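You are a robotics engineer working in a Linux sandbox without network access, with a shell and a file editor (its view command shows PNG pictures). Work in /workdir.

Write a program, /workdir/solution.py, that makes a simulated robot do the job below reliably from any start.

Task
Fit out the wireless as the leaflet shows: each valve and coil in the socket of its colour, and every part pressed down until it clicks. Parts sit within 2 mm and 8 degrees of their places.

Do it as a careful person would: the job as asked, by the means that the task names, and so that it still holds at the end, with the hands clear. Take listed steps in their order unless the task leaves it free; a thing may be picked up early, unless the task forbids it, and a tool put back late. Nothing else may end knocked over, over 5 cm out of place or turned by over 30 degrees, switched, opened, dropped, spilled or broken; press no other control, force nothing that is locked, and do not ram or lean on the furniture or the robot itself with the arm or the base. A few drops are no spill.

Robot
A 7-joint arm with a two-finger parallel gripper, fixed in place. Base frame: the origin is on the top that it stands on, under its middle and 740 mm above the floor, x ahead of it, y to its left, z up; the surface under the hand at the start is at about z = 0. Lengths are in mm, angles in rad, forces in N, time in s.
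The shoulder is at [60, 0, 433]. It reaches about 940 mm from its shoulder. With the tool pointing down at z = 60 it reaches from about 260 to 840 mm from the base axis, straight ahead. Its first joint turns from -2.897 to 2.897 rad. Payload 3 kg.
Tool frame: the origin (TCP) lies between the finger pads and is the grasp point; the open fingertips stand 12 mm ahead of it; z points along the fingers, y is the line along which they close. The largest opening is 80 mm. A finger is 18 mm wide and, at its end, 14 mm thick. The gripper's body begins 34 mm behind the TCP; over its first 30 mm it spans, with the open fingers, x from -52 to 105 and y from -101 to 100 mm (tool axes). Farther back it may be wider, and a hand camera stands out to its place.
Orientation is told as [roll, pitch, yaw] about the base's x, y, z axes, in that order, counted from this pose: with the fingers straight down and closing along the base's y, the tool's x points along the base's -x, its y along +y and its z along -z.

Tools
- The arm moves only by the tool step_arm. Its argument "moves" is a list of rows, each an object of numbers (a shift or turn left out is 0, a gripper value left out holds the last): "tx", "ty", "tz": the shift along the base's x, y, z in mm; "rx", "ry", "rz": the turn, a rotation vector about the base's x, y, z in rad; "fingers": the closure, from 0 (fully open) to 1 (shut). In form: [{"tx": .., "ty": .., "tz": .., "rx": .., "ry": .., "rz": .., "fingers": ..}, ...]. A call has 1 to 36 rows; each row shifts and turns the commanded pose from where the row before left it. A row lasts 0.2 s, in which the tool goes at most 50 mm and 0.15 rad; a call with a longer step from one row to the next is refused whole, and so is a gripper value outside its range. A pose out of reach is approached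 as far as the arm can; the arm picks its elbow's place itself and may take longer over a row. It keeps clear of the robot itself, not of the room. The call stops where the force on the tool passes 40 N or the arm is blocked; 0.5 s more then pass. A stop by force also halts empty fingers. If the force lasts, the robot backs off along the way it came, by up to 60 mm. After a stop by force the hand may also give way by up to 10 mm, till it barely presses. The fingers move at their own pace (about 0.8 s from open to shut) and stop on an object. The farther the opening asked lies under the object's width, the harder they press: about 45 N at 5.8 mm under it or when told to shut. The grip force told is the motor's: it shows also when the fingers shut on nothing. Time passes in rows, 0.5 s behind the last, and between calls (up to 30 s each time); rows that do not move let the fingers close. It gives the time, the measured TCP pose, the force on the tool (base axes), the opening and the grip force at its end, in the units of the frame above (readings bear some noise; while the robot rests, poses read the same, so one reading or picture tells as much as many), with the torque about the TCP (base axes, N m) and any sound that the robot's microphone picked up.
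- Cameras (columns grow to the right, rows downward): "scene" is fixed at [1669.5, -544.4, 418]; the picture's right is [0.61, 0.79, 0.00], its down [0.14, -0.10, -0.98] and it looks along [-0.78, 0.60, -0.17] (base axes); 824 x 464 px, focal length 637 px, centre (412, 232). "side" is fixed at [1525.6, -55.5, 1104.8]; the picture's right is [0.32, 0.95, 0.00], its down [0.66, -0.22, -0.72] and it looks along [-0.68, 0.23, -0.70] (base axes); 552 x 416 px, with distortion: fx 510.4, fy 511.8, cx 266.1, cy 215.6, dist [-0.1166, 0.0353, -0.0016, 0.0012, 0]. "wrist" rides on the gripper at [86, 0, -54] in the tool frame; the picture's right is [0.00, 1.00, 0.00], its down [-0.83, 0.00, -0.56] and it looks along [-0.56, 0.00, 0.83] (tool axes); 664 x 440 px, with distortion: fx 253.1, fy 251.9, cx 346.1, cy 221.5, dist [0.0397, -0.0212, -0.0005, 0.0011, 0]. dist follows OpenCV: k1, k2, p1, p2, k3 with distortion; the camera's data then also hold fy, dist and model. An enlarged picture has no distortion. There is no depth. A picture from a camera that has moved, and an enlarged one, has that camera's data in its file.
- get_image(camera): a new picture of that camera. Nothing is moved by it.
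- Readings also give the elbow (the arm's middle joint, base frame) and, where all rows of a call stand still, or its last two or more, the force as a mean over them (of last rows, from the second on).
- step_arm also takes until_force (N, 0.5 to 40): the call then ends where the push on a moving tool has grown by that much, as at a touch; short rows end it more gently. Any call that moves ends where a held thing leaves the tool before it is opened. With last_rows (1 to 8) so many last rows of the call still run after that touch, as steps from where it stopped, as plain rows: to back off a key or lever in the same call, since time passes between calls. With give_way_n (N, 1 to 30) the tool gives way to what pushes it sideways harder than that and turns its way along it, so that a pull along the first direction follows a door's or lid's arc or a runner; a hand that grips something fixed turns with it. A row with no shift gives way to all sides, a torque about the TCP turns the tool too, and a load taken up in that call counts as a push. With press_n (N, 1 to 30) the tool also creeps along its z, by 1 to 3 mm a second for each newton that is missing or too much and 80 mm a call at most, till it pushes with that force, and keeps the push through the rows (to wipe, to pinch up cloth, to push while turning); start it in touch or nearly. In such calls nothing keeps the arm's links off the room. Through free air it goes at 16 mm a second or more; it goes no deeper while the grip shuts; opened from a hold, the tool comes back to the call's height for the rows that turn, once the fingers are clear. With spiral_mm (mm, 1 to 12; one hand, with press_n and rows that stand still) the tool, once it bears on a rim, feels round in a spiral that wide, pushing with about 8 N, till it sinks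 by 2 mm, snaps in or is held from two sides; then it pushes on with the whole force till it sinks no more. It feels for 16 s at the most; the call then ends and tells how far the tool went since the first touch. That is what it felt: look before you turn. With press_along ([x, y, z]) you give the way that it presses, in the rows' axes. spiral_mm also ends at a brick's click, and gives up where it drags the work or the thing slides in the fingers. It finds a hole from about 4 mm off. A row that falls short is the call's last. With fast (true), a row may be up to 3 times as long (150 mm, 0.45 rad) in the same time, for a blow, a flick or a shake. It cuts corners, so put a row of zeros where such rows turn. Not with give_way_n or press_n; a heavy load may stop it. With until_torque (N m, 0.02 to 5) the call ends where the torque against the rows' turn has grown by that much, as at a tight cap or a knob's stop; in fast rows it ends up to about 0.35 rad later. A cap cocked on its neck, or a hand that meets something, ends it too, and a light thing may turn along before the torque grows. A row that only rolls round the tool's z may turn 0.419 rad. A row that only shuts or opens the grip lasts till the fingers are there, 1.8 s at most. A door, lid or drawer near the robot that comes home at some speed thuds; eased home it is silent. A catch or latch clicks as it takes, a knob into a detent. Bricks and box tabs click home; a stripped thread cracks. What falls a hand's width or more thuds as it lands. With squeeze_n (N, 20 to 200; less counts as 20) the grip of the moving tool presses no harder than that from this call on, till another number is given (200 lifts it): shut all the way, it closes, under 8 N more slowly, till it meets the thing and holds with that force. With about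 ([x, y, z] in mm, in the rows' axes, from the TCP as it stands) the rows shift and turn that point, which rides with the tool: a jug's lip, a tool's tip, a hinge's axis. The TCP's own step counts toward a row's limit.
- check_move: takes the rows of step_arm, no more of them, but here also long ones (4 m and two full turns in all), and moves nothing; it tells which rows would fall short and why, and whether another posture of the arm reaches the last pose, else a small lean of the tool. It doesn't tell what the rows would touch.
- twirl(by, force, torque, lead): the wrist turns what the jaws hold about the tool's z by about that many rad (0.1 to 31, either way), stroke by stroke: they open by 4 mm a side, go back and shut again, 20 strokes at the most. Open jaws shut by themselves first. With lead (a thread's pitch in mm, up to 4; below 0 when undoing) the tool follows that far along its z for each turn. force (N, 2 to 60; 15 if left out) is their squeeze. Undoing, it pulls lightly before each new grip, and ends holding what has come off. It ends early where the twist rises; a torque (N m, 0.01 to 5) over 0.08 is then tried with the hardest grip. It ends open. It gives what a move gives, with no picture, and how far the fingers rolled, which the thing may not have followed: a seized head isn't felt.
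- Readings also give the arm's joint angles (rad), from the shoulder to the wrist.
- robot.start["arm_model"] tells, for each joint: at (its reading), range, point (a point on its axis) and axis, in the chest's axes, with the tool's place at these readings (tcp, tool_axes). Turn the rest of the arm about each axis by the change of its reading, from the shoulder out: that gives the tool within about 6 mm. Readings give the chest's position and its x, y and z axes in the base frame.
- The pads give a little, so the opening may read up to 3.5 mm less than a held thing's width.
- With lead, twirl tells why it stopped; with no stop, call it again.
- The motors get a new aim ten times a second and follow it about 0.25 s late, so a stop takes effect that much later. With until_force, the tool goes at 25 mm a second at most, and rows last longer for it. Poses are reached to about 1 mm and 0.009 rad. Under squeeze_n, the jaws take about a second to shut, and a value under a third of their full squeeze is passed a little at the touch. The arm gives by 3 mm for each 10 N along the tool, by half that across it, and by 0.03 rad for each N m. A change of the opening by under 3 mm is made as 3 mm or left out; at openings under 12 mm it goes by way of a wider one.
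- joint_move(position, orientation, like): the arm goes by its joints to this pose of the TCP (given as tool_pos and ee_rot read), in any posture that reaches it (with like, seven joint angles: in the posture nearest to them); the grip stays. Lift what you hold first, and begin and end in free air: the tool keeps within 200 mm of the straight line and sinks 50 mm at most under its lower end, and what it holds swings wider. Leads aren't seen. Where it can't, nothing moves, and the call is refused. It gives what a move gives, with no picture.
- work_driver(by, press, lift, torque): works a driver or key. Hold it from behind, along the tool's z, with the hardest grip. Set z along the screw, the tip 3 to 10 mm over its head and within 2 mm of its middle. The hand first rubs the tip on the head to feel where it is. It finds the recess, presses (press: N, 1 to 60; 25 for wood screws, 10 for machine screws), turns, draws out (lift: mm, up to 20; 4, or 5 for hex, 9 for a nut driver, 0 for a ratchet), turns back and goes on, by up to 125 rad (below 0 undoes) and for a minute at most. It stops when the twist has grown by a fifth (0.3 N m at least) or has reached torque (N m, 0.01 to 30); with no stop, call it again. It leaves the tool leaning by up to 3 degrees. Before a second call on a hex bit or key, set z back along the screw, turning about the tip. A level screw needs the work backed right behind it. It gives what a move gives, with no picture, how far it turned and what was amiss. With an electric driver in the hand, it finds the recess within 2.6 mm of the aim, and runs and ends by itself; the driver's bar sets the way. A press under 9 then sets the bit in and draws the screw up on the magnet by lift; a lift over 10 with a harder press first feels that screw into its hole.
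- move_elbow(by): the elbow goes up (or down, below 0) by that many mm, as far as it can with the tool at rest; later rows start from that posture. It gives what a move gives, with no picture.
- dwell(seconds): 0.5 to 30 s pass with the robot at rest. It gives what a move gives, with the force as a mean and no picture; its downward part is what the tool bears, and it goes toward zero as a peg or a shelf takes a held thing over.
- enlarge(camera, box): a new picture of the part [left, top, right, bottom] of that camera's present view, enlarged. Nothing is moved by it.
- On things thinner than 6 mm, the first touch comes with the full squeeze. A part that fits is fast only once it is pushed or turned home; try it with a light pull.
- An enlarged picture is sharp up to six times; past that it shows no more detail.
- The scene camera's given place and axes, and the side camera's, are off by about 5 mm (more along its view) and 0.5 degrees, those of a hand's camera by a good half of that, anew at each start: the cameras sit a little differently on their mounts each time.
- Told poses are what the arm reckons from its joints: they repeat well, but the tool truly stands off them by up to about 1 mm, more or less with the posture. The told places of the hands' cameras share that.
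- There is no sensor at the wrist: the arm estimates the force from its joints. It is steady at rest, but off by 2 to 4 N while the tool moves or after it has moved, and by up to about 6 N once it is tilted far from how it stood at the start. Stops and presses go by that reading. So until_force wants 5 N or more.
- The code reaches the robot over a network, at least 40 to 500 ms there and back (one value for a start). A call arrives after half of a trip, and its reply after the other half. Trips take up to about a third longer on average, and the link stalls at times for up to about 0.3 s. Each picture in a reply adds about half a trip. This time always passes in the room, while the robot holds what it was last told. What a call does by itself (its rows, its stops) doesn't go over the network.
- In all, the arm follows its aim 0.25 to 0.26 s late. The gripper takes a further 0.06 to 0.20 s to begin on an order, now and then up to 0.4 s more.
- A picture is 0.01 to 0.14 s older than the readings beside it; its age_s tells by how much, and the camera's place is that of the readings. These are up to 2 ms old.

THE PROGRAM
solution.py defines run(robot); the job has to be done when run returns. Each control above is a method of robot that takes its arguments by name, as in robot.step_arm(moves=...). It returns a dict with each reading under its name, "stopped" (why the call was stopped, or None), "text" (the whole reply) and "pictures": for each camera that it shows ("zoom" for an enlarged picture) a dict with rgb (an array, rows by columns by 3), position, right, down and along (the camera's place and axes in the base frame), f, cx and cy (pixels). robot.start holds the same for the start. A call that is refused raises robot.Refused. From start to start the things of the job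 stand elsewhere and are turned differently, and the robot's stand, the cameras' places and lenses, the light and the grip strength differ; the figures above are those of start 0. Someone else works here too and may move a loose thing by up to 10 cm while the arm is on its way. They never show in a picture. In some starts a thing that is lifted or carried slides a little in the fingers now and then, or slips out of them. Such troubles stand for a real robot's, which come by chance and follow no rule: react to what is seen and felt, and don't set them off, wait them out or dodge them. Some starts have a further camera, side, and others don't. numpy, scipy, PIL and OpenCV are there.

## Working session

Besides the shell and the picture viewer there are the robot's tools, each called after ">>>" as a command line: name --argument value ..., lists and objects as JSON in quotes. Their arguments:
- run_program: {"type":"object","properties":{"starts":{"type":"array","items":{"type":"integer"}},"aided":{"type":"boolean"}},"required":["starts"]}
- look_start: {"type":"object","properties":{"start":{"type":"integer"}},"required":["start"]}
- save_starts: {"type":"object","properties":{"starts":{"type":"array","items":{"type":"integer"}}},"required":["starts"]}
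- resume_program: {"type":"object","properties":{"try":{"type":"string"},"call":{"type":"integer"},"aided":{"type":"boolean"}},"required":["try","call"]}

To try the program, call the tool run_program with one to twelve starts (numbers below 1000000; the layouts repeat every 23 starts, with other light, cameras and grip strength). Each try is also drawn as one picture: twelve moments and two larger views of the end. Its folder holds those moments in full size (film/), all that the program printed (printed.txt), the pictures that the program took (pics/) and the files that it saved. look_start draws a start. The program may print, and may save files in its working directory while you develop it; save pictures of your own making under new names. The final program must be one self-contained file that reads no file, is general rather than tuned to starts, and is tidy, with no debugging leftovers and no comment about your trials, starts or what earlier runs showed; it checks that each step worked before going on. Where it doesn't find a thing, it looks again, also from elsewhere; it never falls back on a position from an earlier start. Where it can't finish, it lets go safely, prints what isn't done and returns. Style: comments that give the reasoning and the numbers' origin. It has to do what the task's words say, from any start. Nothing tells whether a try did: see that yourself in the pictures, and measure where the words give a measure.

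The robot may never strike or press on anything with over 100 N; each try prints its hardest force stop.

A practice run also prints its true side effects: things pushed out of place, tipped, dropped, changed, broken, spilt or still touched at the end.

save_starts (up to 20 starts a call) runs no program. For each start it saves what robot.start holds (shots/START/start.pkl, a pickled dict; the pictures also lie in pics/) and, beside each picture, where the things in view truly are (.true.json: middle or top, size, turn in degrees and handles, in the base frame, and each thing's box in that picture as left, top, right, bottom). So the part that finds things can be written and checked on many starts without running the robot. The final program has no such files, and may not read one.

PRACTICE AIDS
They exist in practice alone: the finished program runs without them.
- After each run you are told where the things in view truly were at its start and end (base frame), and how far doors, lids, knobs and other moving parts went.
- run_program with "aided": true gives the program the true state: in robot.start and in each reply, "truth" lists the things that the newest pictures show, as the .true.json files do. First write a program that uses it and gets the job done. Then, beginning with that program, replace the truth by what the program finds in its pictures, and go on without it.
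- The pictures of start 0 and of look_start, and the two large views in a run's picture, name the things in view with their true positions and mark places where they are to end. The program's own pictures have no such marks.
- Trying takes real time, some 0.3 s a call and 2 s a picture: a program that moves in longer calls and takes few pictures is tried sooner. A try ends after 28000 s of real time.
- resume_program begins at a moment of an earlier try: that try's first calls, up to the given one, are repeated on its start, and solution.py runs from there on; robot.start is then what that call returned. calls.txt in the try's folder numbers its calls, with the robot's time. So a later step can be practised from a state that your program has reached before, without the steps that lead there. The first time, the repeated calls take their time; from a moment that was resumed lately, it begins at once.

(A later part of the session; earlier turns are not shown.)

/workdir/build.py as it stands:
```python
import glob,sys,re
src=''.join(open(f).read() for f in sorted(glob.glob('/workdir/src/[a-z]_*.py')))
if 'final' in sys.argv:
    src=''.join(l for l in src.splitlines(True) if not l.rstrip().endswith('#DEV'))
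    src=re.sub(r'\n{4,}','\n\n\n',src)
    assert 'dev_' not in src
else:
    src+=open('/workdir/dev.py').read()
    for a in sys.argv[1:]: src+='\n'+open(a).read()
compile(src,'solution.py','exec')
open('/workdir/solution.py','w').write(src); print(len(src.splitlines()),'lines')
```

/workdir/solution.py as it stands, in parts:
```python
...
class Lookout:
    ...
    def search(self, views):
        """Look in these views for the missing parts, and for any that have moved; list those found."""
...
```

```bash
cd /workdir; cat src/g_find.py | head -230; python - <<'EOF'
import ast,collections,re
src=open('/workdir/solution.py').read()
t=ast.parse(src)
loads=collections.Counter()
for n in ast.walk(t):
    if isinstance(n,ast.Name) and isinstance(n.ctx,ast.Load): loads[n.id]+=1
    if isinstance(n,ast.Attribute) and isinstance(n.ctx,ast.Load): loads[n.attr]+=1
for n in ast.walk(t):
    if isinstance(n,(ast.FunctionDef,ast.ClassDef)) and not loads[n.name] and not n.name.startswith('__'): print('unused def',n.name)
    if isinstance(n,ast.Attribute) and isinstance(n.ctx,ast.Store) and not loads[n.attr]: print('unused attr',n.attr,n.lineno)
for n in t.body:
    if isinstance(n,ast.Assign):
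        for m in ast.walk(n):
            if isinstance(m,ast.Name) and isinstance(m.ctx,ast.Store) and not loads[m.id]: print('unused global',m.id)
for f in ast.walk(t):
    if isinstance(f,ast.FunctionDef):
        st={m.id for m in ast.walk(f) if isinstance(m,ast.Name) and isinstance(m.ctx,ast.Store)}|{a.arg for a in f.args.args}
        ld={m.id for m in ast.walk(f) if isinstance(m,ast.Name) and isinstance(m.ctx,ast.Load)}
        u=st-ld-{'_','self'}
        if u: print(f.name,u)
print([l for l in src.splitlines() if re.search(r'(?i)\b(trial|earlier run|start \d|debug|todo|truth)',l)])
EOF
```

```text
# --------------------------------------------------------------------------
# Finding the parts by their colours
# --------------------------------------------------------------------------

# Colours measured against the grey socket's, as log(red / green), log(blue / green) and log brightness: the
# three means, the three spreads, and the correlation of the first two.  The backgrounds' spreads in
# brightness are doubled for shadows and patches of sun.
COLOURS = {
    'pine': (0.22, -0.38, 0.20, 0.035, 0.045, 0.30, -0.7),
    'board': (0.15, -0.28, -0.25, 0.030, 0.035, 0.40, -0.6),
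    'beech': (0.31, -0.39, -0.05, 0.035, 0.050, 0.28, -0.6),
    'mahogany': (0.37, -0.21, -0.55, 0.090, 0.090, 0.40, 0.0),
    'dark': (0.08, -0.09, -0.96, 0.050, 0.060, 0.35, -0.6),
    'black': (0.05, -0.09, -0.85, 0.075, 0.110, 0.33, -0.8),
    'brown': (0.20, -0.14, -0.83, 0.060, 0.075, 0.25, -0.6),
    'cream': (0.09, -0.18, 0.08, 0.028, 0.032, 0.30, -0.7),
    'metal': (0.04, -0.06, 0.11, 0.035, 0.045, 0.30, -0.8),
    'grey': (0.01, -0.02, -0.06, 0.030, 0.030, 0.25, -0.7),
    'gold': (0.25, -0.78, 0.15, 0.040, 0.100, 0.30, -0.4),
    'red': (0.93, -0.14, 0.00, 0.140, 0.060, 0.30, -0.5),
    'green': (-0.54, -0.44, -0.28, 0.100, 0.060, 0.30, 0.6),
    'blue': (-0.28, 0.43, -0.03, 0.070, 0.055, 0.30, -0.8),
}
MATERIALS = list(COLOURS)


def grey_socket_colour(views, case):
    points = carry(case, ring(15, SOCKET_TOP, 30) + (SOCKETS['grey valve'][:2] + (0,)))
    return np.median(np.concatenate([sample(view.rgb, view.project(points))[view.clear(points)] for view in views]), 0)


def likelihoods(rgb, white):
    """The log likelihood of each material at each pixel: long-tailed, and with a floor for odd colours."""
    log = np.log(rgb / white + 0.1).astype(np.float32)
    features = log[..., 0] - log[..., 1], log[..., 2] - log[..., 1], log.max(-1)
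    layers = []
    for *numbers, rho in COLOURS.values():
        a, b, light = [(f - mean) / spread for f, mean, spread in zip(features, numbers[:3], numbers[3:])]
        square = (a * a - 2 * rho * a * b + b * b) / (1 - rho ** 2) + light * light
        layers.append(np.log((1 + square / 5) ** -4 / float(np.prod(numbers[3:]) * np.sqrt(1 - rho ** 2)) + 1))
    return np.stack(layers, -1)


def draw_world(view, world, uv):
    """What should show at the pixels uv (n, 2): its distance, and its material ('' where that isn't known)."""
    rays = view.rays(uv)
    depth, material = np.full(len(uv), 3000.0), np.full(len(uv), '', 'U8')

    def enter(t, hit, name):
        nearer = hit & (t > 0) & (t < depth)
        depth[nearer], material[nearer] = t[nearer], np.broadcast_to(name, len(uv))[nearer]

    def local(T):
        return carry(inv(T), view.eye), rays @ T[:3, :3] + 1e-12

    def box(T, corners, side, top=None):
        eye, way = local(T)
        ends = (np.array(corners)[:, None] - eye) / way
        t = ends.min(0).max(1)
        point = eye + t[:, None] * way
        enter(t, t < ends.max(0).min(1), side if top is None else np.where(top(point), 'dark', side))

    def post(T, x, y, radius, top, name):
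        eye, way = local(T @ pose(p=(x, y, 0)))
        a, b = (way[:, :2] ** 2).sum(1), way[:, :2] @ eye[:2]
        square = b * b - a * (eye[:2] @ eye[:2] - radius ** 2)
        near, far = [(sign * np.sqrt(square.clip(0)) - b) / a for sign in (-1, 1)]
        ends = (np.array([[0], [top]]) - eye[2]) / way[:, 2]
        t = np.maximum(near, ends.min(0))
        enter(t, (square > 0) & (t < np.minimum(far, ends.max(0))), name)

    box(world.board, TABLE_BOX, 'pine')
    box(world.board, BOARD_BOX, 'board')
    for corners in RACK_BOXES:
        box(world.board, corners, 'beech', lambda p: hole_distance(p) < 0)
    box(world.case, CASE_BOX, 'mahogany', lambda p: (np.abs(p[:, :2]) < np.subtract(CASE_BOX[1][:2], 5)).all(1))
    box(world.case, NAME_PLATE, '')
    box(np.eye(4), STAND_BOX, '')
    box(world.board, (LEAFLET_BOX[0], LEAFLET_BOX[1][:2] + (2,)), '')
    box(world.board @ pose(turn(0, -LEAFLET_LEAN), LEAFLET_BOX[0]), ((0, 0, 0), (420, 5, 330)), '')
    for place in ROBOT_POSTS:
        post(np.eye(4), *place, '')
    for x, y, radius, colour in SOCKETS.values():
        post(world.case, x, y, radius, SOCKET_TOP, colour)
    return depth, material


def draw_part(view, name, T, uv):
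    """The part's distance at the pixels uv, found by stepping along their rays; infinite where it doesn't show."""
    shape, depth = SHAPES[name], np.full(len(uv), np.inf)
    eye, way = carry(inv(T), view.eye), view.rays(uv) @ T[:3, :3]
    t = way @ (shape.middle - eye)
    near = np.flatnonzero(np.linalg.norm(eye + t[:, None] * way - shape.middle, axis=1) < shape.reach + 2)
    t = t[near] - shape.reach
    for _ in range(30):
        gap = shape.distance(eye + t[:, None] * way[near], wires=False) - 1
        t += gap
    depth[near[gap < 0.3]] = t[gap < 0.3]
    return depth


class Search:
    """Looks for parts in a set of views, by how much better than the bare scene they explain the colours."""

    def __init__(self, views, world, white):
        self.views, self.world, self.maps = views, world, []
        for view in views:
            small = cv2.blur(view.rgb, (3, 3))[::2, ::2]
            uv = grid(*map(range, small.shape[:2]))[:, ::-1] * 2
            depth, material = draw_world(view, world, uv)
            material = material.reshape(small.shape[:2])
            like = likelihoods(small, white)
            # Some part not yet found may show anywhere, and next to a border between two materials either may.
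            plain = like.max(-1) - 3
            for k, name in enumerate(MATERIALS):
                plain = np.maximum(plain, like[..., k] * ndimage.maximum_filter(material == name, 3))
            # A colour that is clipped in only some channels has a false hue.
            clipped = (small.max(-1) > 250) & (small.min(-1) < 220)
            known = ndimage.minimum_filter(material != '', 3) & (view.open_view[::2, ::2] > 0) & ~clipped
            known[[0, -1]] = known[:, [0, -1]] = False
            self.maps.append((uv, depth.reshape(known.shape), known, np.maximum(like - plain[..., None], -3)))
        self.covers = {}
        for name, T in world.parts.items():
            self.place(name, T)

    def place(self, name, T):
        self.world = self.world.with_part(name, T)
        self.covers[name] = [draw_part(view, name, T, uv).reshape(depth.shape)
                             for view, (uv, depth, _, _) in zip(self.views, self.maps)]

    def remove(self, name):
        self.world = self.world.without(name)
        del self.covers[name]

    def evidence(self, name):
        """For each view: how far one can see, and the votes, leaving out what the other parts explain."""
        layers = []
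        for k, (_, depth, known, votes) in enumerate(self.maps):
            others = np.min([c[k] for n, c in self.covers.items() if n != name] + [np.full(depth.shape, np.inf)], 0)
            layers.append((np.where(known & (others > depth), depth, 0), votes))
        return layers

    def votes(self, layers, points, colours):
        """For each view: the votes for these colours at the points (..., n, 3), and where they count."""
        for view, (depth, votes) in zip(self.views, layers):
            u, v = np.moveaxis(np.clip(view.project(points) / 2 + 0.5, 0, np.array(depth.shape[::-1]) - 1), -1, 0)
            u, v = u.astype(int), v.astype(int)
            back = view.eye - points
            distance = np.sqrt(np.einsum('...i,...i->...', back, back))
            yield votes[v, u, colours], distance < depth[v, u] + 5, back / distance[..., None]

    def score(self, layers, name, T, every=1):
        """The votes summed over the part's visible area at the poses T, and that area (cm2, all views together)."""
        shape = SHAPES[name]
        colours = np.array([MATERIALS.index(c) for c in shape.colours[::every]])
        normals = shape.normals[::every] @ np.swapaxes(T[:, :3, :3], 1, 2)
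        total = area = 0
        for vote, shown, back in self.votes(layers, carry(T, shape.points[::every]), colours):
            cosine = np.einsum('...i,...i->...', normals, back).clip(0)
            facing = cosine * shown * (0.16 * every)
            # Bare metal that mirrors the table has no colour of its own.
            mirrors = (colours == MATERIALS.index('metal')) & (2 * cosine * normals[..., 2] - back[..., 2] < 0.1)
            vote = np.where(mirrors, np.maximum(vote, 0), vote)
            total, area = total + (facing * vote).sum(1), area + facing.sum(1)
        return total, area

    def seeds(self, layers, name, region):
        """The few places of the region where the views agree best on the part's telling colour."""
        key = SHAPES[name].key
        patch = grid((-9, 0, 9), (-9, 0, 9), [0])
        total = sum((np.maximum(vote, -0.5) * shown).sum(1) for vote, shown, _ in
                    self.votes(layers, region[:, None] + patch, MATERIALS.index(key[0])))
        seeds = []
        for _ in range(6):
            seeds.append(region[total.argmax()])
            total = np.where(np.linalg.norm(region - seeds[-1], axis=1) < 22, -np.inf, total)
        return np.array(seeds)

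    def polish(self, layers, name, T):
        """Improve a pose by trying random ones round it, ever more narrowly; the part has to rest on something."""
        shape, draw = SHAPES[name], np.random.default_rng(0)
        middle, others = pose(p=shape.middle), self.world.without(name)
        spread = np.array([5, 5, 5, 0.2, 0.2, 0.4 * bool(shape.bars)])
        for _ in range(16):
            x = draw.normal(0, 1, (80, 6)) * spread * draw.uniform(0.2, 1.4, (80, 1))
            x[0] = 0
            tries = T @ middle @ small_motion(x) @ inv(middle)
            total, area = self.score(layers, name, tries, 2)
            gap = np.abs(others.gap(tries, shape.hull[::3], within=25.0) - 0.5)
            total = total - 0.03 * area.max() * np.maximum(gap - 2, 0)
            best = total.argmax()
            T, spread = tries[best], 0.88 * spread
        return T, total[best]

    def find(self, name, region, guess=None):
        """The part's best pose with its telling colour in the region, the mean vote for it, and the area seen."""
        shape, layers = SHAPES[name], self.evidence(name)
        axes = [frame_along(from_above(np.arange(0, 360, step) * DEG, lean * DEG))
                for lean, step in ((0, 360), (25, 45), (50, 24), (72, 18), (90, 15), (108, 18), (135, 45), (180, 360))]
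        spins = turn(2, np.arange(0, 180, 30 if shape.bars else 180) * DEG)
        turns = pose((np.concatenate(axes)[:, None] @ spins).reshape(-1, 3, 3)) @ pose(p=(0, 0, -shape.key[1]))
        tries = (pose(p=self.seeds(layers, name, region))[:, None] @ turns).reshape(-1, 4, 4)
        holes = carry(self.world.board, np.c_[RACK_HOLES, [RACK_TOP] * len(RACK_HOLES)])
        holes = holes[np.linalg.norm(holes[:, None] - region, axis=-1).min(1) < 30]
        tries = np.concatenate([tries, pose(self.world.board[:3, :3] @ spins, holes[:, None]).reshape(-1, 4, 4)])
        total = self.score(layers, name, tries, 3)[0]
        starts = [] if guess is None else [guess]
        for _ in range(5):
            starts.append(tries[total.argmax()])
            near = np.linalg.norm(tries[:, :3, 3] - starts[-1][:3, 3], axis=1) < 45
            total = np.where(near & (tries[:, :3, 2] @ starts[-1][:3, 2] > 0.8), -np.inf, total)
        T = max((self.polish(layers, name, start) for start in starts), key=lambda found: found[1])[0]
        return (T,) + self.judge(name, T)

    def judge(self, name, T):
        """The mean vote for the part at this pose, and the area seen."""
        total, area = self.score(self.evidence(name), name, T[None])
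        return total[0] / max(area[0], 1), area[0]
unused def run
unused global _
unused global _
unused global _
[]
```

```bash
cd /workdir; cat src/h_plan.py
```

```text
# --------------------------------------------------------------------------
# Planning: how to hold a part, and where to set it down on the way
# --------------------------------------------------------------------------

TURNS = 36              # grips are tried every 10 degrees round a part's axis
PLAY = 6.0              # the open fingers leave at least this much room round the part, both sides together
LEAST_GAP = 1.5         # the errors of the camera and the arm together stay under this
APPROACH = 45.0         # from this far back the fingertips are clear of the thickest part
HOVER = 18.0            # a held part waits this far above what it goes onto, while both are measured
WRIST_EYE = (86, 0, -54)
REGRIP = 6.0            # the cost of setting a part down and taking it again


def wary_gap(world, tools, points, spared=None):
    """Like World.gap, but a part that is about to roll away counts as 7 mm nearer, unless it is the spared one."""
    gap = world.gap(tools, points, within=15.0)
    for name, T in world.parts.items():
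        if name != spared and world.precarious(name):
            near = np.linalg.norm(tools[:, :3, 3] - T[:3, 3], axis=1) < 260
            gap[near] = np.minimum(gap[near], SHAPES[name].distance(carry(inv(T) @ tools[near], points)).min(1) - 7)
    return gap


def hand_gap(world, tools, opening, spared=None):
    """How near the hand comes to anything at the tool poses; the body counts as 2 mm bigger than it is."""
    gap = wary_gap(world, tools, finger_points(opening), spared)
    for points in (HAND_COARSE, HAND_FINE[HAND_FINE[:, 2] > -103]):
        for free in np.array_split(np.flatnonzero(gap > LEAST_GAP), len(gap) // 1000 + 1):
            gap[free] = np.minimum(gap[free], wary_gap(world, tools[free], points, spared) - 2)
    return gap


def hand_costs(world, tools, openings, near=None):
    """The cost of coming to each tool pose and leaving it, both along the fingers and straight up; and the posture."""
    gap = np.zeros(len(tools))
    for opening in np.unique(openings):
        some = np.flatnonzero(openings == opening)
        gap[some] = hand_gap(world, tools[some], opening)
        points = np.concatenate([finger_points(opening), HAND_COARSE[HAND_COARSE[:, 2] > -103]])
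        for back, up in ((15, 0), (30, 0), (APPROACH, 0), (0, 15), (0, 35)):
            some = some[gap[some] > LEAST_GAP]
            away = shifted(tools[some], up * UP - back * tools[some, :3, 2])
            gap[some] = np.minimum(gap[some], wary_gap(world, away, points))
    costs, q = np.full(len(tools), np.inf), np.zeros((len(tools), 7))
    free = gap > LEAST_GAP
    costs[free], q[free] = reach(world, tools[free], near)
    for away in (tools @ pose(p=-APPROACH * UP), shifted(tools, 35 * UP)):
        some = np.flatnonzero(np.isfinite(costs))
        if len(some):
            there = follow(q[some], away[some], 6)
            costs[some[np.isnan(there).any(1) | (world.arm_gap(np.nan_to_num(there)) < 0)]] = np.inf
    if near is not None and np.isinf(costs).all():
        return hand_costs(world, tools, openings)        # a posture farther from the present one may still do
    # The cost of a tight fit falls off over 2.5 mm, much as the chance of a touch does.
    return costs + 8 * np.exp(-gap.clip(0) / 2.5), q


class Grips:
    """The ways to hold a part, as tool poses in its frame: one row for each kind, one column for each turn.

    A kind is a height on the part's axis, a tilt of the fingers from that axis (above 0 the camera
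    goes toward the pins), and how far ahead of the TCP the axis passes between the pads.
    """

    def __init__(self, name):
        shape = SHAPES[name]
        tilts = np.union1d(np.arange(-130, 131, 10), (25, 35, 45, 55))
        height, tilt, ahead = grid(shape.grips, tilts, (2, 5, 8)).T
        kinds = pose(turn(1, -tilt * DEG) @ FINGERS_DOWN, height[:, None] * UP) @ pose(p=-ahead[:, None] * UP)
        tools = pose(turn(2, np.arange(TURNS) * 2 * np.pi / TURNS)) @ kinds[:, None]
        width = np.array([shape.width(h) for h in height])
        fits = np.ones(tools.shape[:2], bool)
        for k, T in enumerate(tools if shape.bars else tools[:, :1]):
            # No corner of a pad may land on a flange; nor on a high one, should the hand be a little off.
            for room, error in ((1, 0), (3, -LEAST_GAP), (3, LEAST_GAP)):
                fits[k] &= shape.distance(carry(T, finger_points(width[k] + room)) + error * UP).min(1) > -0.4
            if fits[k].any():
                fits[k] &= shape.distance(carry(T, HAND_FINE[HAND_FINE[:, 2] > -103])).min(1) > 3
                fits[k] &= shape.distance(carry(T @ pose(p=(0, 0, -15)), finger_points(width[k] + PLAY))).min(1) > 1
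        if shape.bars:
            # The mast is square, and among the wires it can be taken only across their plane.
            quarter, rest = np.divmod(np.arange(TURNS), TURNS // 4)
            fits &= (height[:, None] < 20) | (rest == 0) & ((height[:, None] < 40) | (quarter % 2 == 0))
        fits &= shape.distance(carry(tools, WRIST_EYE)) > 25       # the camera shows nothing that is very near
        keep = fits.any(1)
        self.tools, self.width, self.tilt = tools[keep], width[keep], tilt[keep]
        # A grip is the safer the more of the pads bears and the nearer it is to the part's middle.
        firm = np.interp(ahead, (2, 5, 8), (0, 0.4, 2.5)) + np.abs(height - shape.middle[2]) / 40
        self.cost = np.where(fits, firm[:, None], np.inf)[keep]
        self.seating = np.interp(tilt, *shape.seating, left=np.inf, right=np.inf)[keep] + 3 * (ahead[keep] > 7)

    def costs(self, world, T, wanted=True, near=None):
        """The cost of each wanted grip on the part at the pose T."""
        tools = T @ self.tools
        wanted = wanted & np.isfinite(self.cost) & (tools[..., 2, 2] < 0.05)
        costs = np.full(self.cost.shape, np.inf)
        openings = np.broadcast_to(self.width[:, None] + PLAY, costs.shape)
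        costs[wanted] = hand_costs(world, tools[wanted], openings[wanted], near)[0]
        return costs


@functools.cache
def grips_of(name):
    return Grips(name)


def symmetric_turns(name):
    """The turns about its axis that leave a part fit for its socket."""
    count = len(SHAPES[name].pins) or TURNS
    return pose(turn(2, np.arange(count) * 2 * np.pi / count))


def blindness(world, name, tools):
    """A cost for tool poses at the seat from which another part hides the socket, where pins have to find holes."""
    eyes = carry(tools, WRIST_EYE)[..., None, :] + (PIN_LENGTH + HOVER) * UP
    sight = eyes + np.linspace(0, 0.75, 12)[:, None] * (world.seat(name)[:3, 3] + PIN_LENGTH * UP - eyes)
    return 4.0 * (world.without(name).distance(sight, within=5.0).min(-1) < 2) * bool(len(SHAPES[name].pins))


def seat_costs(world, name):
    """For each grip, the cost of seating the part with it, turned whichever way is best."""
    grips = grips_of(name)
    costs = grips.costs(world.without(name), world.seat(name), np.isfinite(grips.seating)[:, None])
    costs += grips.seating[:, None] + blindness(world, name, world.seat(name) @ grips.tools)
    count = len(symmetric_turns(name))
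    return np.tile(costs.reshape(len(costs), count, -1).min(1), count)


def free_spots(world, name):
    """A few places on the table in front of the rack that are clear and in easy reach."""
    spots = carry(world.board, grid(spaced(-400, 400, 25), spaced(-310, -235, 25), [0]))
    room = world.without(name).distance(spots + 45 * UP, floor=False, within=130.0)
    # 520 mm is the middle of the arm's reach with the tool pointing down.
    cost = (130 - room) / 15 + np.abs(np.linalg.norm(spots, axis=1) - 520) / 60
    cost[room < SHAPES[name].reach + 25] = np.inf
    chosen = []
    while len(chosen) < 3 and np.isfinite(cost.min()):
        chosen.append(spots[cost.argmin()])
        cost[np.linalg.norm(spots - chosen[-1], axis=1) < 120] = np.inf
    return chosen


def stands(world, name):
    """Where the part can be stood upright: pins go into a free hole of the rack, the others stand on the table."""
    if not len(SHAPES[name].pins):
        return [pose(p=spot) for spot in free_spots(world, name)]
    holes = [world.board @ pose(p=(x, y, RACK_TOP)) for x, y in RACK_HOLES]
    others = world.without(name)
    body = SHAPES[name].hull[SHAPES[name].hull[:, 2] > 6]
    holes = [T for T in holes if others.gap(T, body) > 5]
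    return sorted(holes, key=lambda T: abs(np.linalg.norm(T[:2, 3]) - 500))[:4]


def tilted(shape, tilt, directions, rolls=(0,)):
    """Poses in which the shape touches the table at the origin: a row for each direction, a column for each roll."""
    R = turn(2, np.multiply(directions, DEG))[:, None] @ turn(1, tilt) @ turn(2, np.multiply(rolls, DEG))
    T = pose(R) @ pose(p=-shape.middle)
    return shifted(T, -carry(T, shape.hull)[..., 2].min(-1)[..., None] * UP)


def releases(name, T):
    """The poses in which the part may be let go, so that it comes to stand at the pose T."""
    if not SHAPES[name].squat:
        return T[None]
    return np.concatenate([T[None], T @ tilted(SHAPES[name], 45 * DEG, range(0, 360, 90))[:, 0]])


def beds(world, name):
    """Poses in which the part lies on a free spot: a row for each spot and direction, a column for each roll."""
    shape = SHAPES[name]
    rolls = (70, 90, 110, 250, 270, 290) if shape.bars else range(0, 360, 10)        # the aerial lies only flat
    lying = tilted(shape, shape.lies, range(0, 360, 30), rolls)
    return [row for spot in free_spots(world, name)[:2] for row in shifted(lying, spot)]


def onward_costs(world, name, seat):
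    """For each grip, what it will cost to get the part seated from there, given the seat's costs."""
    grips = grips_of(name)
    upright, every_third = np.full(seat.shape, np.inf), np.arange(TURNS) % 3 == 0
    for T in (T for stand in stands(world, name)[:2] for T in releases(name, stand)):
        upright = np.minimum(upright, grips.costs(world.without(name), T, every_third).min(1, keepdims=True))
    # Standing in the rack, a part is set down blind unless the camera has its pins in view.
    blind = 3.0 * ~np.isfinite(grips.seating)[:, None]
    return np.minimum(seat, np.minimum(upright + blind + REGRIP, 2.5 * REGRIP) + min(seat.min(), 10))


def any_spin(name, costs):
    """The costs to expect while it isn't known how the pins are turned."""
    return np.broadcast_to(costs.mean(1, keepdims=True), costs.shape) if SHAPES[name].hides_spin else costs


def lifts_free(world, name):
    """Whether the part can go straight up without lifting another one."""
    lifted = shifted(world.parts[name], np.array([8, 16, 25, 40])[:, None] * UP)
    return world.without(name).gap(lifted, SHAPES[name].hull).min() > -2.5


def best_grip(world, name, onward=0.0):
    """The cheapest grip on a loose part as (cost, tool pose in the part's frame, width)."""
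    grips = grips_of(name)
    T = world.parts[name]
    lean = np.arccos(np.clip(-(T @ grips.tools)[..., 2, 2], -1, 1))
    least, total = grips.cost + onward + 0.5 * lean, np.full(lean.shape, np.inf)
    # The likeliest grips are tried first, and the others only while they could still be better.
    levels = np.sort(least[np.isfinite(least) & (lean < np.pi / 2)])[::500].tolist() + [np.inf]
    for low, high in zip(levels, levels[1:]):
        if low < total.min() - 1:
            total = np.minimum(total, least + grips.costs(world.without(name), T, (least >= low) & (least < high)))
    k = np.unravel_index(total.argmin(), total.shape)
    return total[k], grips.tools[k], grips.width[k[0]]


def can_take(world, name):
    return lifts_free(world, name) and np.isfinite(best_grip(world, name)[0])


def placing_costs(world, in_hand, width, places, near=None):
    """The cost of bringing the held part down to each of the places and letting go, and the postures."""
    tools = places @ inv(in_hand)
    costs, q = np.full(len(places), np.inf), np.zeros((len(places), 7))
    some = tools[:, 2, 2] < 0.1
    costs[some], q[some] = hand_costs(world, tools[some], np.full(some.sum(), width + PLAY), near)
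    return costs, q


def best_parking(world, name, in_hand, width, onward, spin_known, shun):
    """Where to set the held part down so that the next grip is a good one, as (pose, posture), or None.

    The place has to be well away from the points in shun.
    """
    grips, options = grips_of(name), []
    spins = pose(turn(2, np.arange(TURNS) * 2 * np.pi / TURNS))

    def allowed(T):
        return all(np.linalg.norm(T[:2, 3] - point[:2]) > 150 for point in shun)

    for T in filter(allowed, stands(world, name)):
        places = (releases(name, T)[:, None] @ spins).reshape(-1, 4, 4)
        costs, q = placing_costs(world, in_hand, width, places)
        costs[world.gap(shifted(places, 15 * UP), SHAPES[name].hull) < 3] = np.inf
        if np.isfinite(costs).any():
            # The hand's room round a standing part doesn't depend on how that is turned: one table serves all spins.
            table = np.full(grips.cost.shape, np.inf)
            kinds = np.isfinite(grips.seating)
            table[kinds] = hand_costs(world, (T @ grips.tools[kinds]).reshape(-1, 4, 4),
                                      np.repeat(grips.width[kinds] + PLAY, TURNS))[0].reshape(-1, TURNS)
            ahead = grips.cost + (onward if spin_known else any_spin(name, onward))
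            # The spin may change by a step while the part is let go and taken again.
            ahead = ahead if SHAPES[name].bars else ndimage.maximum_filter1d(ahead, 3, axis=1, mode='wrap')
            costs += np.resize([(np.roll(table, -k, 1) + ahead).min() for k in range(TURNS)], len(costs))
            costs += 5 * (1 - places[:, 2, 2])
            options.append((costs.min(), places[costs.argmin()], q[costs.argmin()]))
    if min([option[0] for option in options] + [np.inf]) > REGRIP:
        for row in beds(world, name):
            costs, q = placing_costs(world, in_hand, width, row)
            costs += 0.2 * (row[:, 2, 3] - row[:, 2, 3].min())        # what is let go aslant has yet to fall flat
            k = costs.argmin()
            if np.isfinite(costs[k]) and allowed(row[k]):
                again = best_grip(world.with_part(name, row[k]), name, any_spin(name, onward))[0]
                options.append((costs[k] + min(again, 40), row[k], q[k]))
    return cheapest(options)


def push_at(world, name, target, way, length):
    """The best way for shut fingers to come down behind this point of the part and push it so far along.

    It is given as (cost, tool pose at the start, posture, the stroke).
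    """
    shape, T, others = SHAPES[name], world.parts[name], world.without(name)
    quarter, sideways, forward, height = grid(range(4), range(-45, 46, 15), range(-40, 41, 20), (4, 10, 15)).T
    tools = pose(turn(2, np.arctan2(way[1], way[0])) @ turn(0, sideways * DEG) @ turn(1, forward * DEG)
                 @ turn(2, quarter * np.pi / 2) @ FINGERS_DOWN, target) @ pose(p=(0, 0, -6))

    def heights(tools):
        return carry(tools, finger_points(0))[..., 2].min(1) - carry(T, shape.hull)[:, 2].min()

    tools = shifted(tools, (height - heights(tools))[:, None] * UP)
    # Start as near behind the part as the hand can come down without touching it.
    behind = shifted(tools[:, None], -spaced(11, 110, 3)[:, None] * way)
    clear = shape.distance(carry(inv(T) @ behind, finger_points(0)[::2])).min(-1) > 5
    tools = behind[np.arange(len(tools)), clear.argmax(1)][clear.any(1)]
    gap = np.min([hand_gap(world, shifted(tools, up * UP), 0, name) for up in (0, 15, 35)], 0)
    for step in spaced(10, length + 6, 15):
        some = gap > LEAST_GAP
        gap[some] = np.minimum(gap[some], hand_gap(others, shifted(tools[some], step * way), 0))
    tools, gap = tools[gap > LEAST_GAP], gap[gap > LEAST_GAP]
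    costs, q = reach(others, tools)
    some = np.isfinite(costs)
    if not some.any():
        return (np.inf,)
    last = follow(q[some], shifted(tools[some], length * way))
    costs[some] += np.where(np.isnan(last).any(1), np.inf, awkwardness(np.nan_to_num(last)))
    # The fingertips go higher than 10 mm only to clear the board's edge, since they might then pass over the part.
    costs += 8 * np.exp(-gap / 2.5) + 2 * (1 + tools[:, 2, 2]) + 2 * (heights(tools) > 11)
    k = costs.argmin()
    return costs[k], tools[k], q[k], (length + 6) * way


def cheapest(options):
    """What follows the cost in the cheapest of the options, or None if none is possible."""
    best = min(options, key=lambda option: option[0], default=(np.inf,))
    return best[1:] if np.isfinite(best[0]) else None


def shove(world, name, shift):
    """The new poses of a part that slides by this shift, and of those that it shoves along."""
    T, others = world.parts[name], world.without(name)
    shifts = spaced(0, 1, 4 / max(np.linalg.norm(shift), 4))[:, None] * shift
    moved = {name: shifted(T, shift)}
    for other, there in others.parts.items():
        gaps = SHAPES[other].distance(carry(inv(there) @ shifted(T, shifts), SHAPES[name].hull)).min(1)
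        hit = gaps < min(gaps[0], 0) - 3
        if hit.any():
            moved.update(shove(others, other, shift - shifts[hit.argmax() - 1]))
    return moved


def repeats(push, tried):
    """A cost for a push that is like earlier ones, which are given as (where the fingers began, the stroke)."""
    return 10 * sum(np.linalg.norm(push[0][:3, 3] - start) < 30 and unit(stroke) @ unit(push[2]) > 0.8
                    for start, stroke in tried) if push else 0


def freeing_length(world, name, way, movable):
    """How far the part has to slide till it can be taken, or one that goes along with it; None if it is held up."""
    track, found = world.without(name, *movable), []

    def slides(name, T):
        shape, start = SHAPES[name], world.parts[name]
        table, board = world.edge_distances(carry(np.stack([start, T]), shape.middle))
        rolls = abs(start[2, 2]) < 0.87 and not shape.bars and abs(way @ start[:3, 2]) < 0.9
        # What rolls over the board's edge would run away, and nothing slides up it.
        stays = board[1] * np.sign(board[0]) > min(abs(board[0]) - 1, 40) or board[0] <= 0 and not rolls
        return stays and table[1] < max(table[0] + 1, -80) and track.gap(T, shape.hull, floor=False) > -3

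    # It is pushed 20 mm farther than needed, if there is room.
    for k, length in enumerate(spaced(10, 280, 10)):
        moved = shove(world, name, length * way)
        if len(found) == 3 or not all(n in [name, *movable] and slides(n, T) for n, T in moved.items()):
            break
        if found or k % 2 and any(can_take(World(world.case, {**world.parts, **moved}), n) for n in moved):
            found.append(length)
    return max(found, default=None)


def best_push(world, name, tried, movable=()):
    """A push that slides the part straight to where it can be taken, or None.  The movable parts may go along."""
    shape, T = SHAPES[name], world.parts[name]
    level = T[:3, 2] * [1, 1, 0]
    ways = [world.board[:3, :3] @ unit(np.array(way, float)) for way in [(1, 0, 0), (0, 1, 0), (1, 1, 0), (1, -1, 0)]]
    ways = ways[:2] + [unit(level)] if np.linalg.norm(level) > 0.5 and not shape.bars else ways
    options = []
    for way in ways + [-way for way in ways]:
        length = freeing_length(world, name, way, movable)
        if length is not None:
            ends = carry(T, np.outer([shape.bottom, shape.top], UP))
            rear = (ends @ way).argmin()
            target = (ends[rear] + ends.mean(0)) / 2 if abs(way @ level) > 0.5 else ends.mean(0)
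            cost, *push = push_at(world, name, target, way, length)
            # A part rolls off when pushed from the side, and a valve swerves when pushed on its dome.
            cost += length / 60 + 4 * np.linalg.norm(np.cross(way, level)) + 1.5 * (rear and name.endswith('valve'))
            options.append((cost + repeats(push, tried), *push))
    return cheapest(options)


def nudge(world, name, tried):
    """For a part that no straight push frees: a short push that turns one end toward more room, or None."""
    shape, T, others = SHAPES[name], world.parts[name], world.without(name)
    hull = carry(T, shape.hull)

    def room(point):
        """The hand needs about 70 mm from all that is as high as the case, and the arm 450 mm from its base."""
        return (others.distance(np.r_[point[:2], PANEL_TOP - 5], floor=False, within=70.0)
                + 0.4 * min(np.linalg.norm(point[:2]), 450))

    spots = [z * UP for z in (8, shape.middle[2], shape.top - 8)] + [(x, 0, CROSS) for x in (-40, 40) if shape.bars]
    hopes = []
    for target, way in itertools.product(carry(T, spots), from_above(np.arange(0, 360, 22.5) * DEG, np.pi / 2)):
        away, lengths = np.linalg.norm(hull - target, axis=1), spaced(10, 50, 10)
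        free = others.gap(pose(p=lengths[:, None] * way), hull[away < away.min() + 15]) > -3
        length = lengths[np.minimum.accumulate(free)].max(initial=0)
        if length >= 20 and world.edge_distances(target + length * way)[0] < -60:
            hopes.append((room(target + length * way) - room(target), target, way, length))
    options = []
    for gain, target, way, length in sorted(hopes, key=lambda hope: -hope[0]):
        cost, *push = push_at(world, name, target, way, length)
        if push:
            options.append((cost - gain / 4 + repeats(push, tried), *push))
        if len(options) > 11:
            break
    return cheapest(options)


def way_to_free(world, name, loose, tried):
    """What to do about a part that can't be taken: (a part to take away, None) or (a part to push, the push)."""
    middles = {n: carry(world.parts[n], SHAPES[n].middle) for n in list(loose) + [name]}
    apart = {n: np.linalg.norm(middles[n] - middles[name]) for n in loose if n != name}
    near = sorted((n for n in apart if apart[n] < 220), key=apart.get)
    handy = [n for n in near if can_take(world, n)]
    for other in handy:
        if can_take(world.without(other), name):
            return other, None
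    if handy and can_take(world.without(*handy), name):
        return handy[0], None
    push = best_push(world, name, tried)
    if push:
        return name, push
    for other in handy:
        if best_push(world.without(other), name, tried):
            return other, None
    for other in [name] + [n for n in near if n not in handy]:
        push = best_push(world, other, tried, [n for n in loose if n != other])
        if push:
            return other, push
    hemming = [n for n in handy if apart[n] < 130]
    push = None if hemming else nudge(world, name, tried)
    if push:
        return name, push
    return (handy + [name])[0], None
```

```bash
cd /workdir; python build.py final; cp solution.py solution_030.py; rm -rf src_030; cp -r src src_030; df -h /workdir | tail -1
```

```text
2645 lines
/dev/vda        252G   14G   68G  17% /
```

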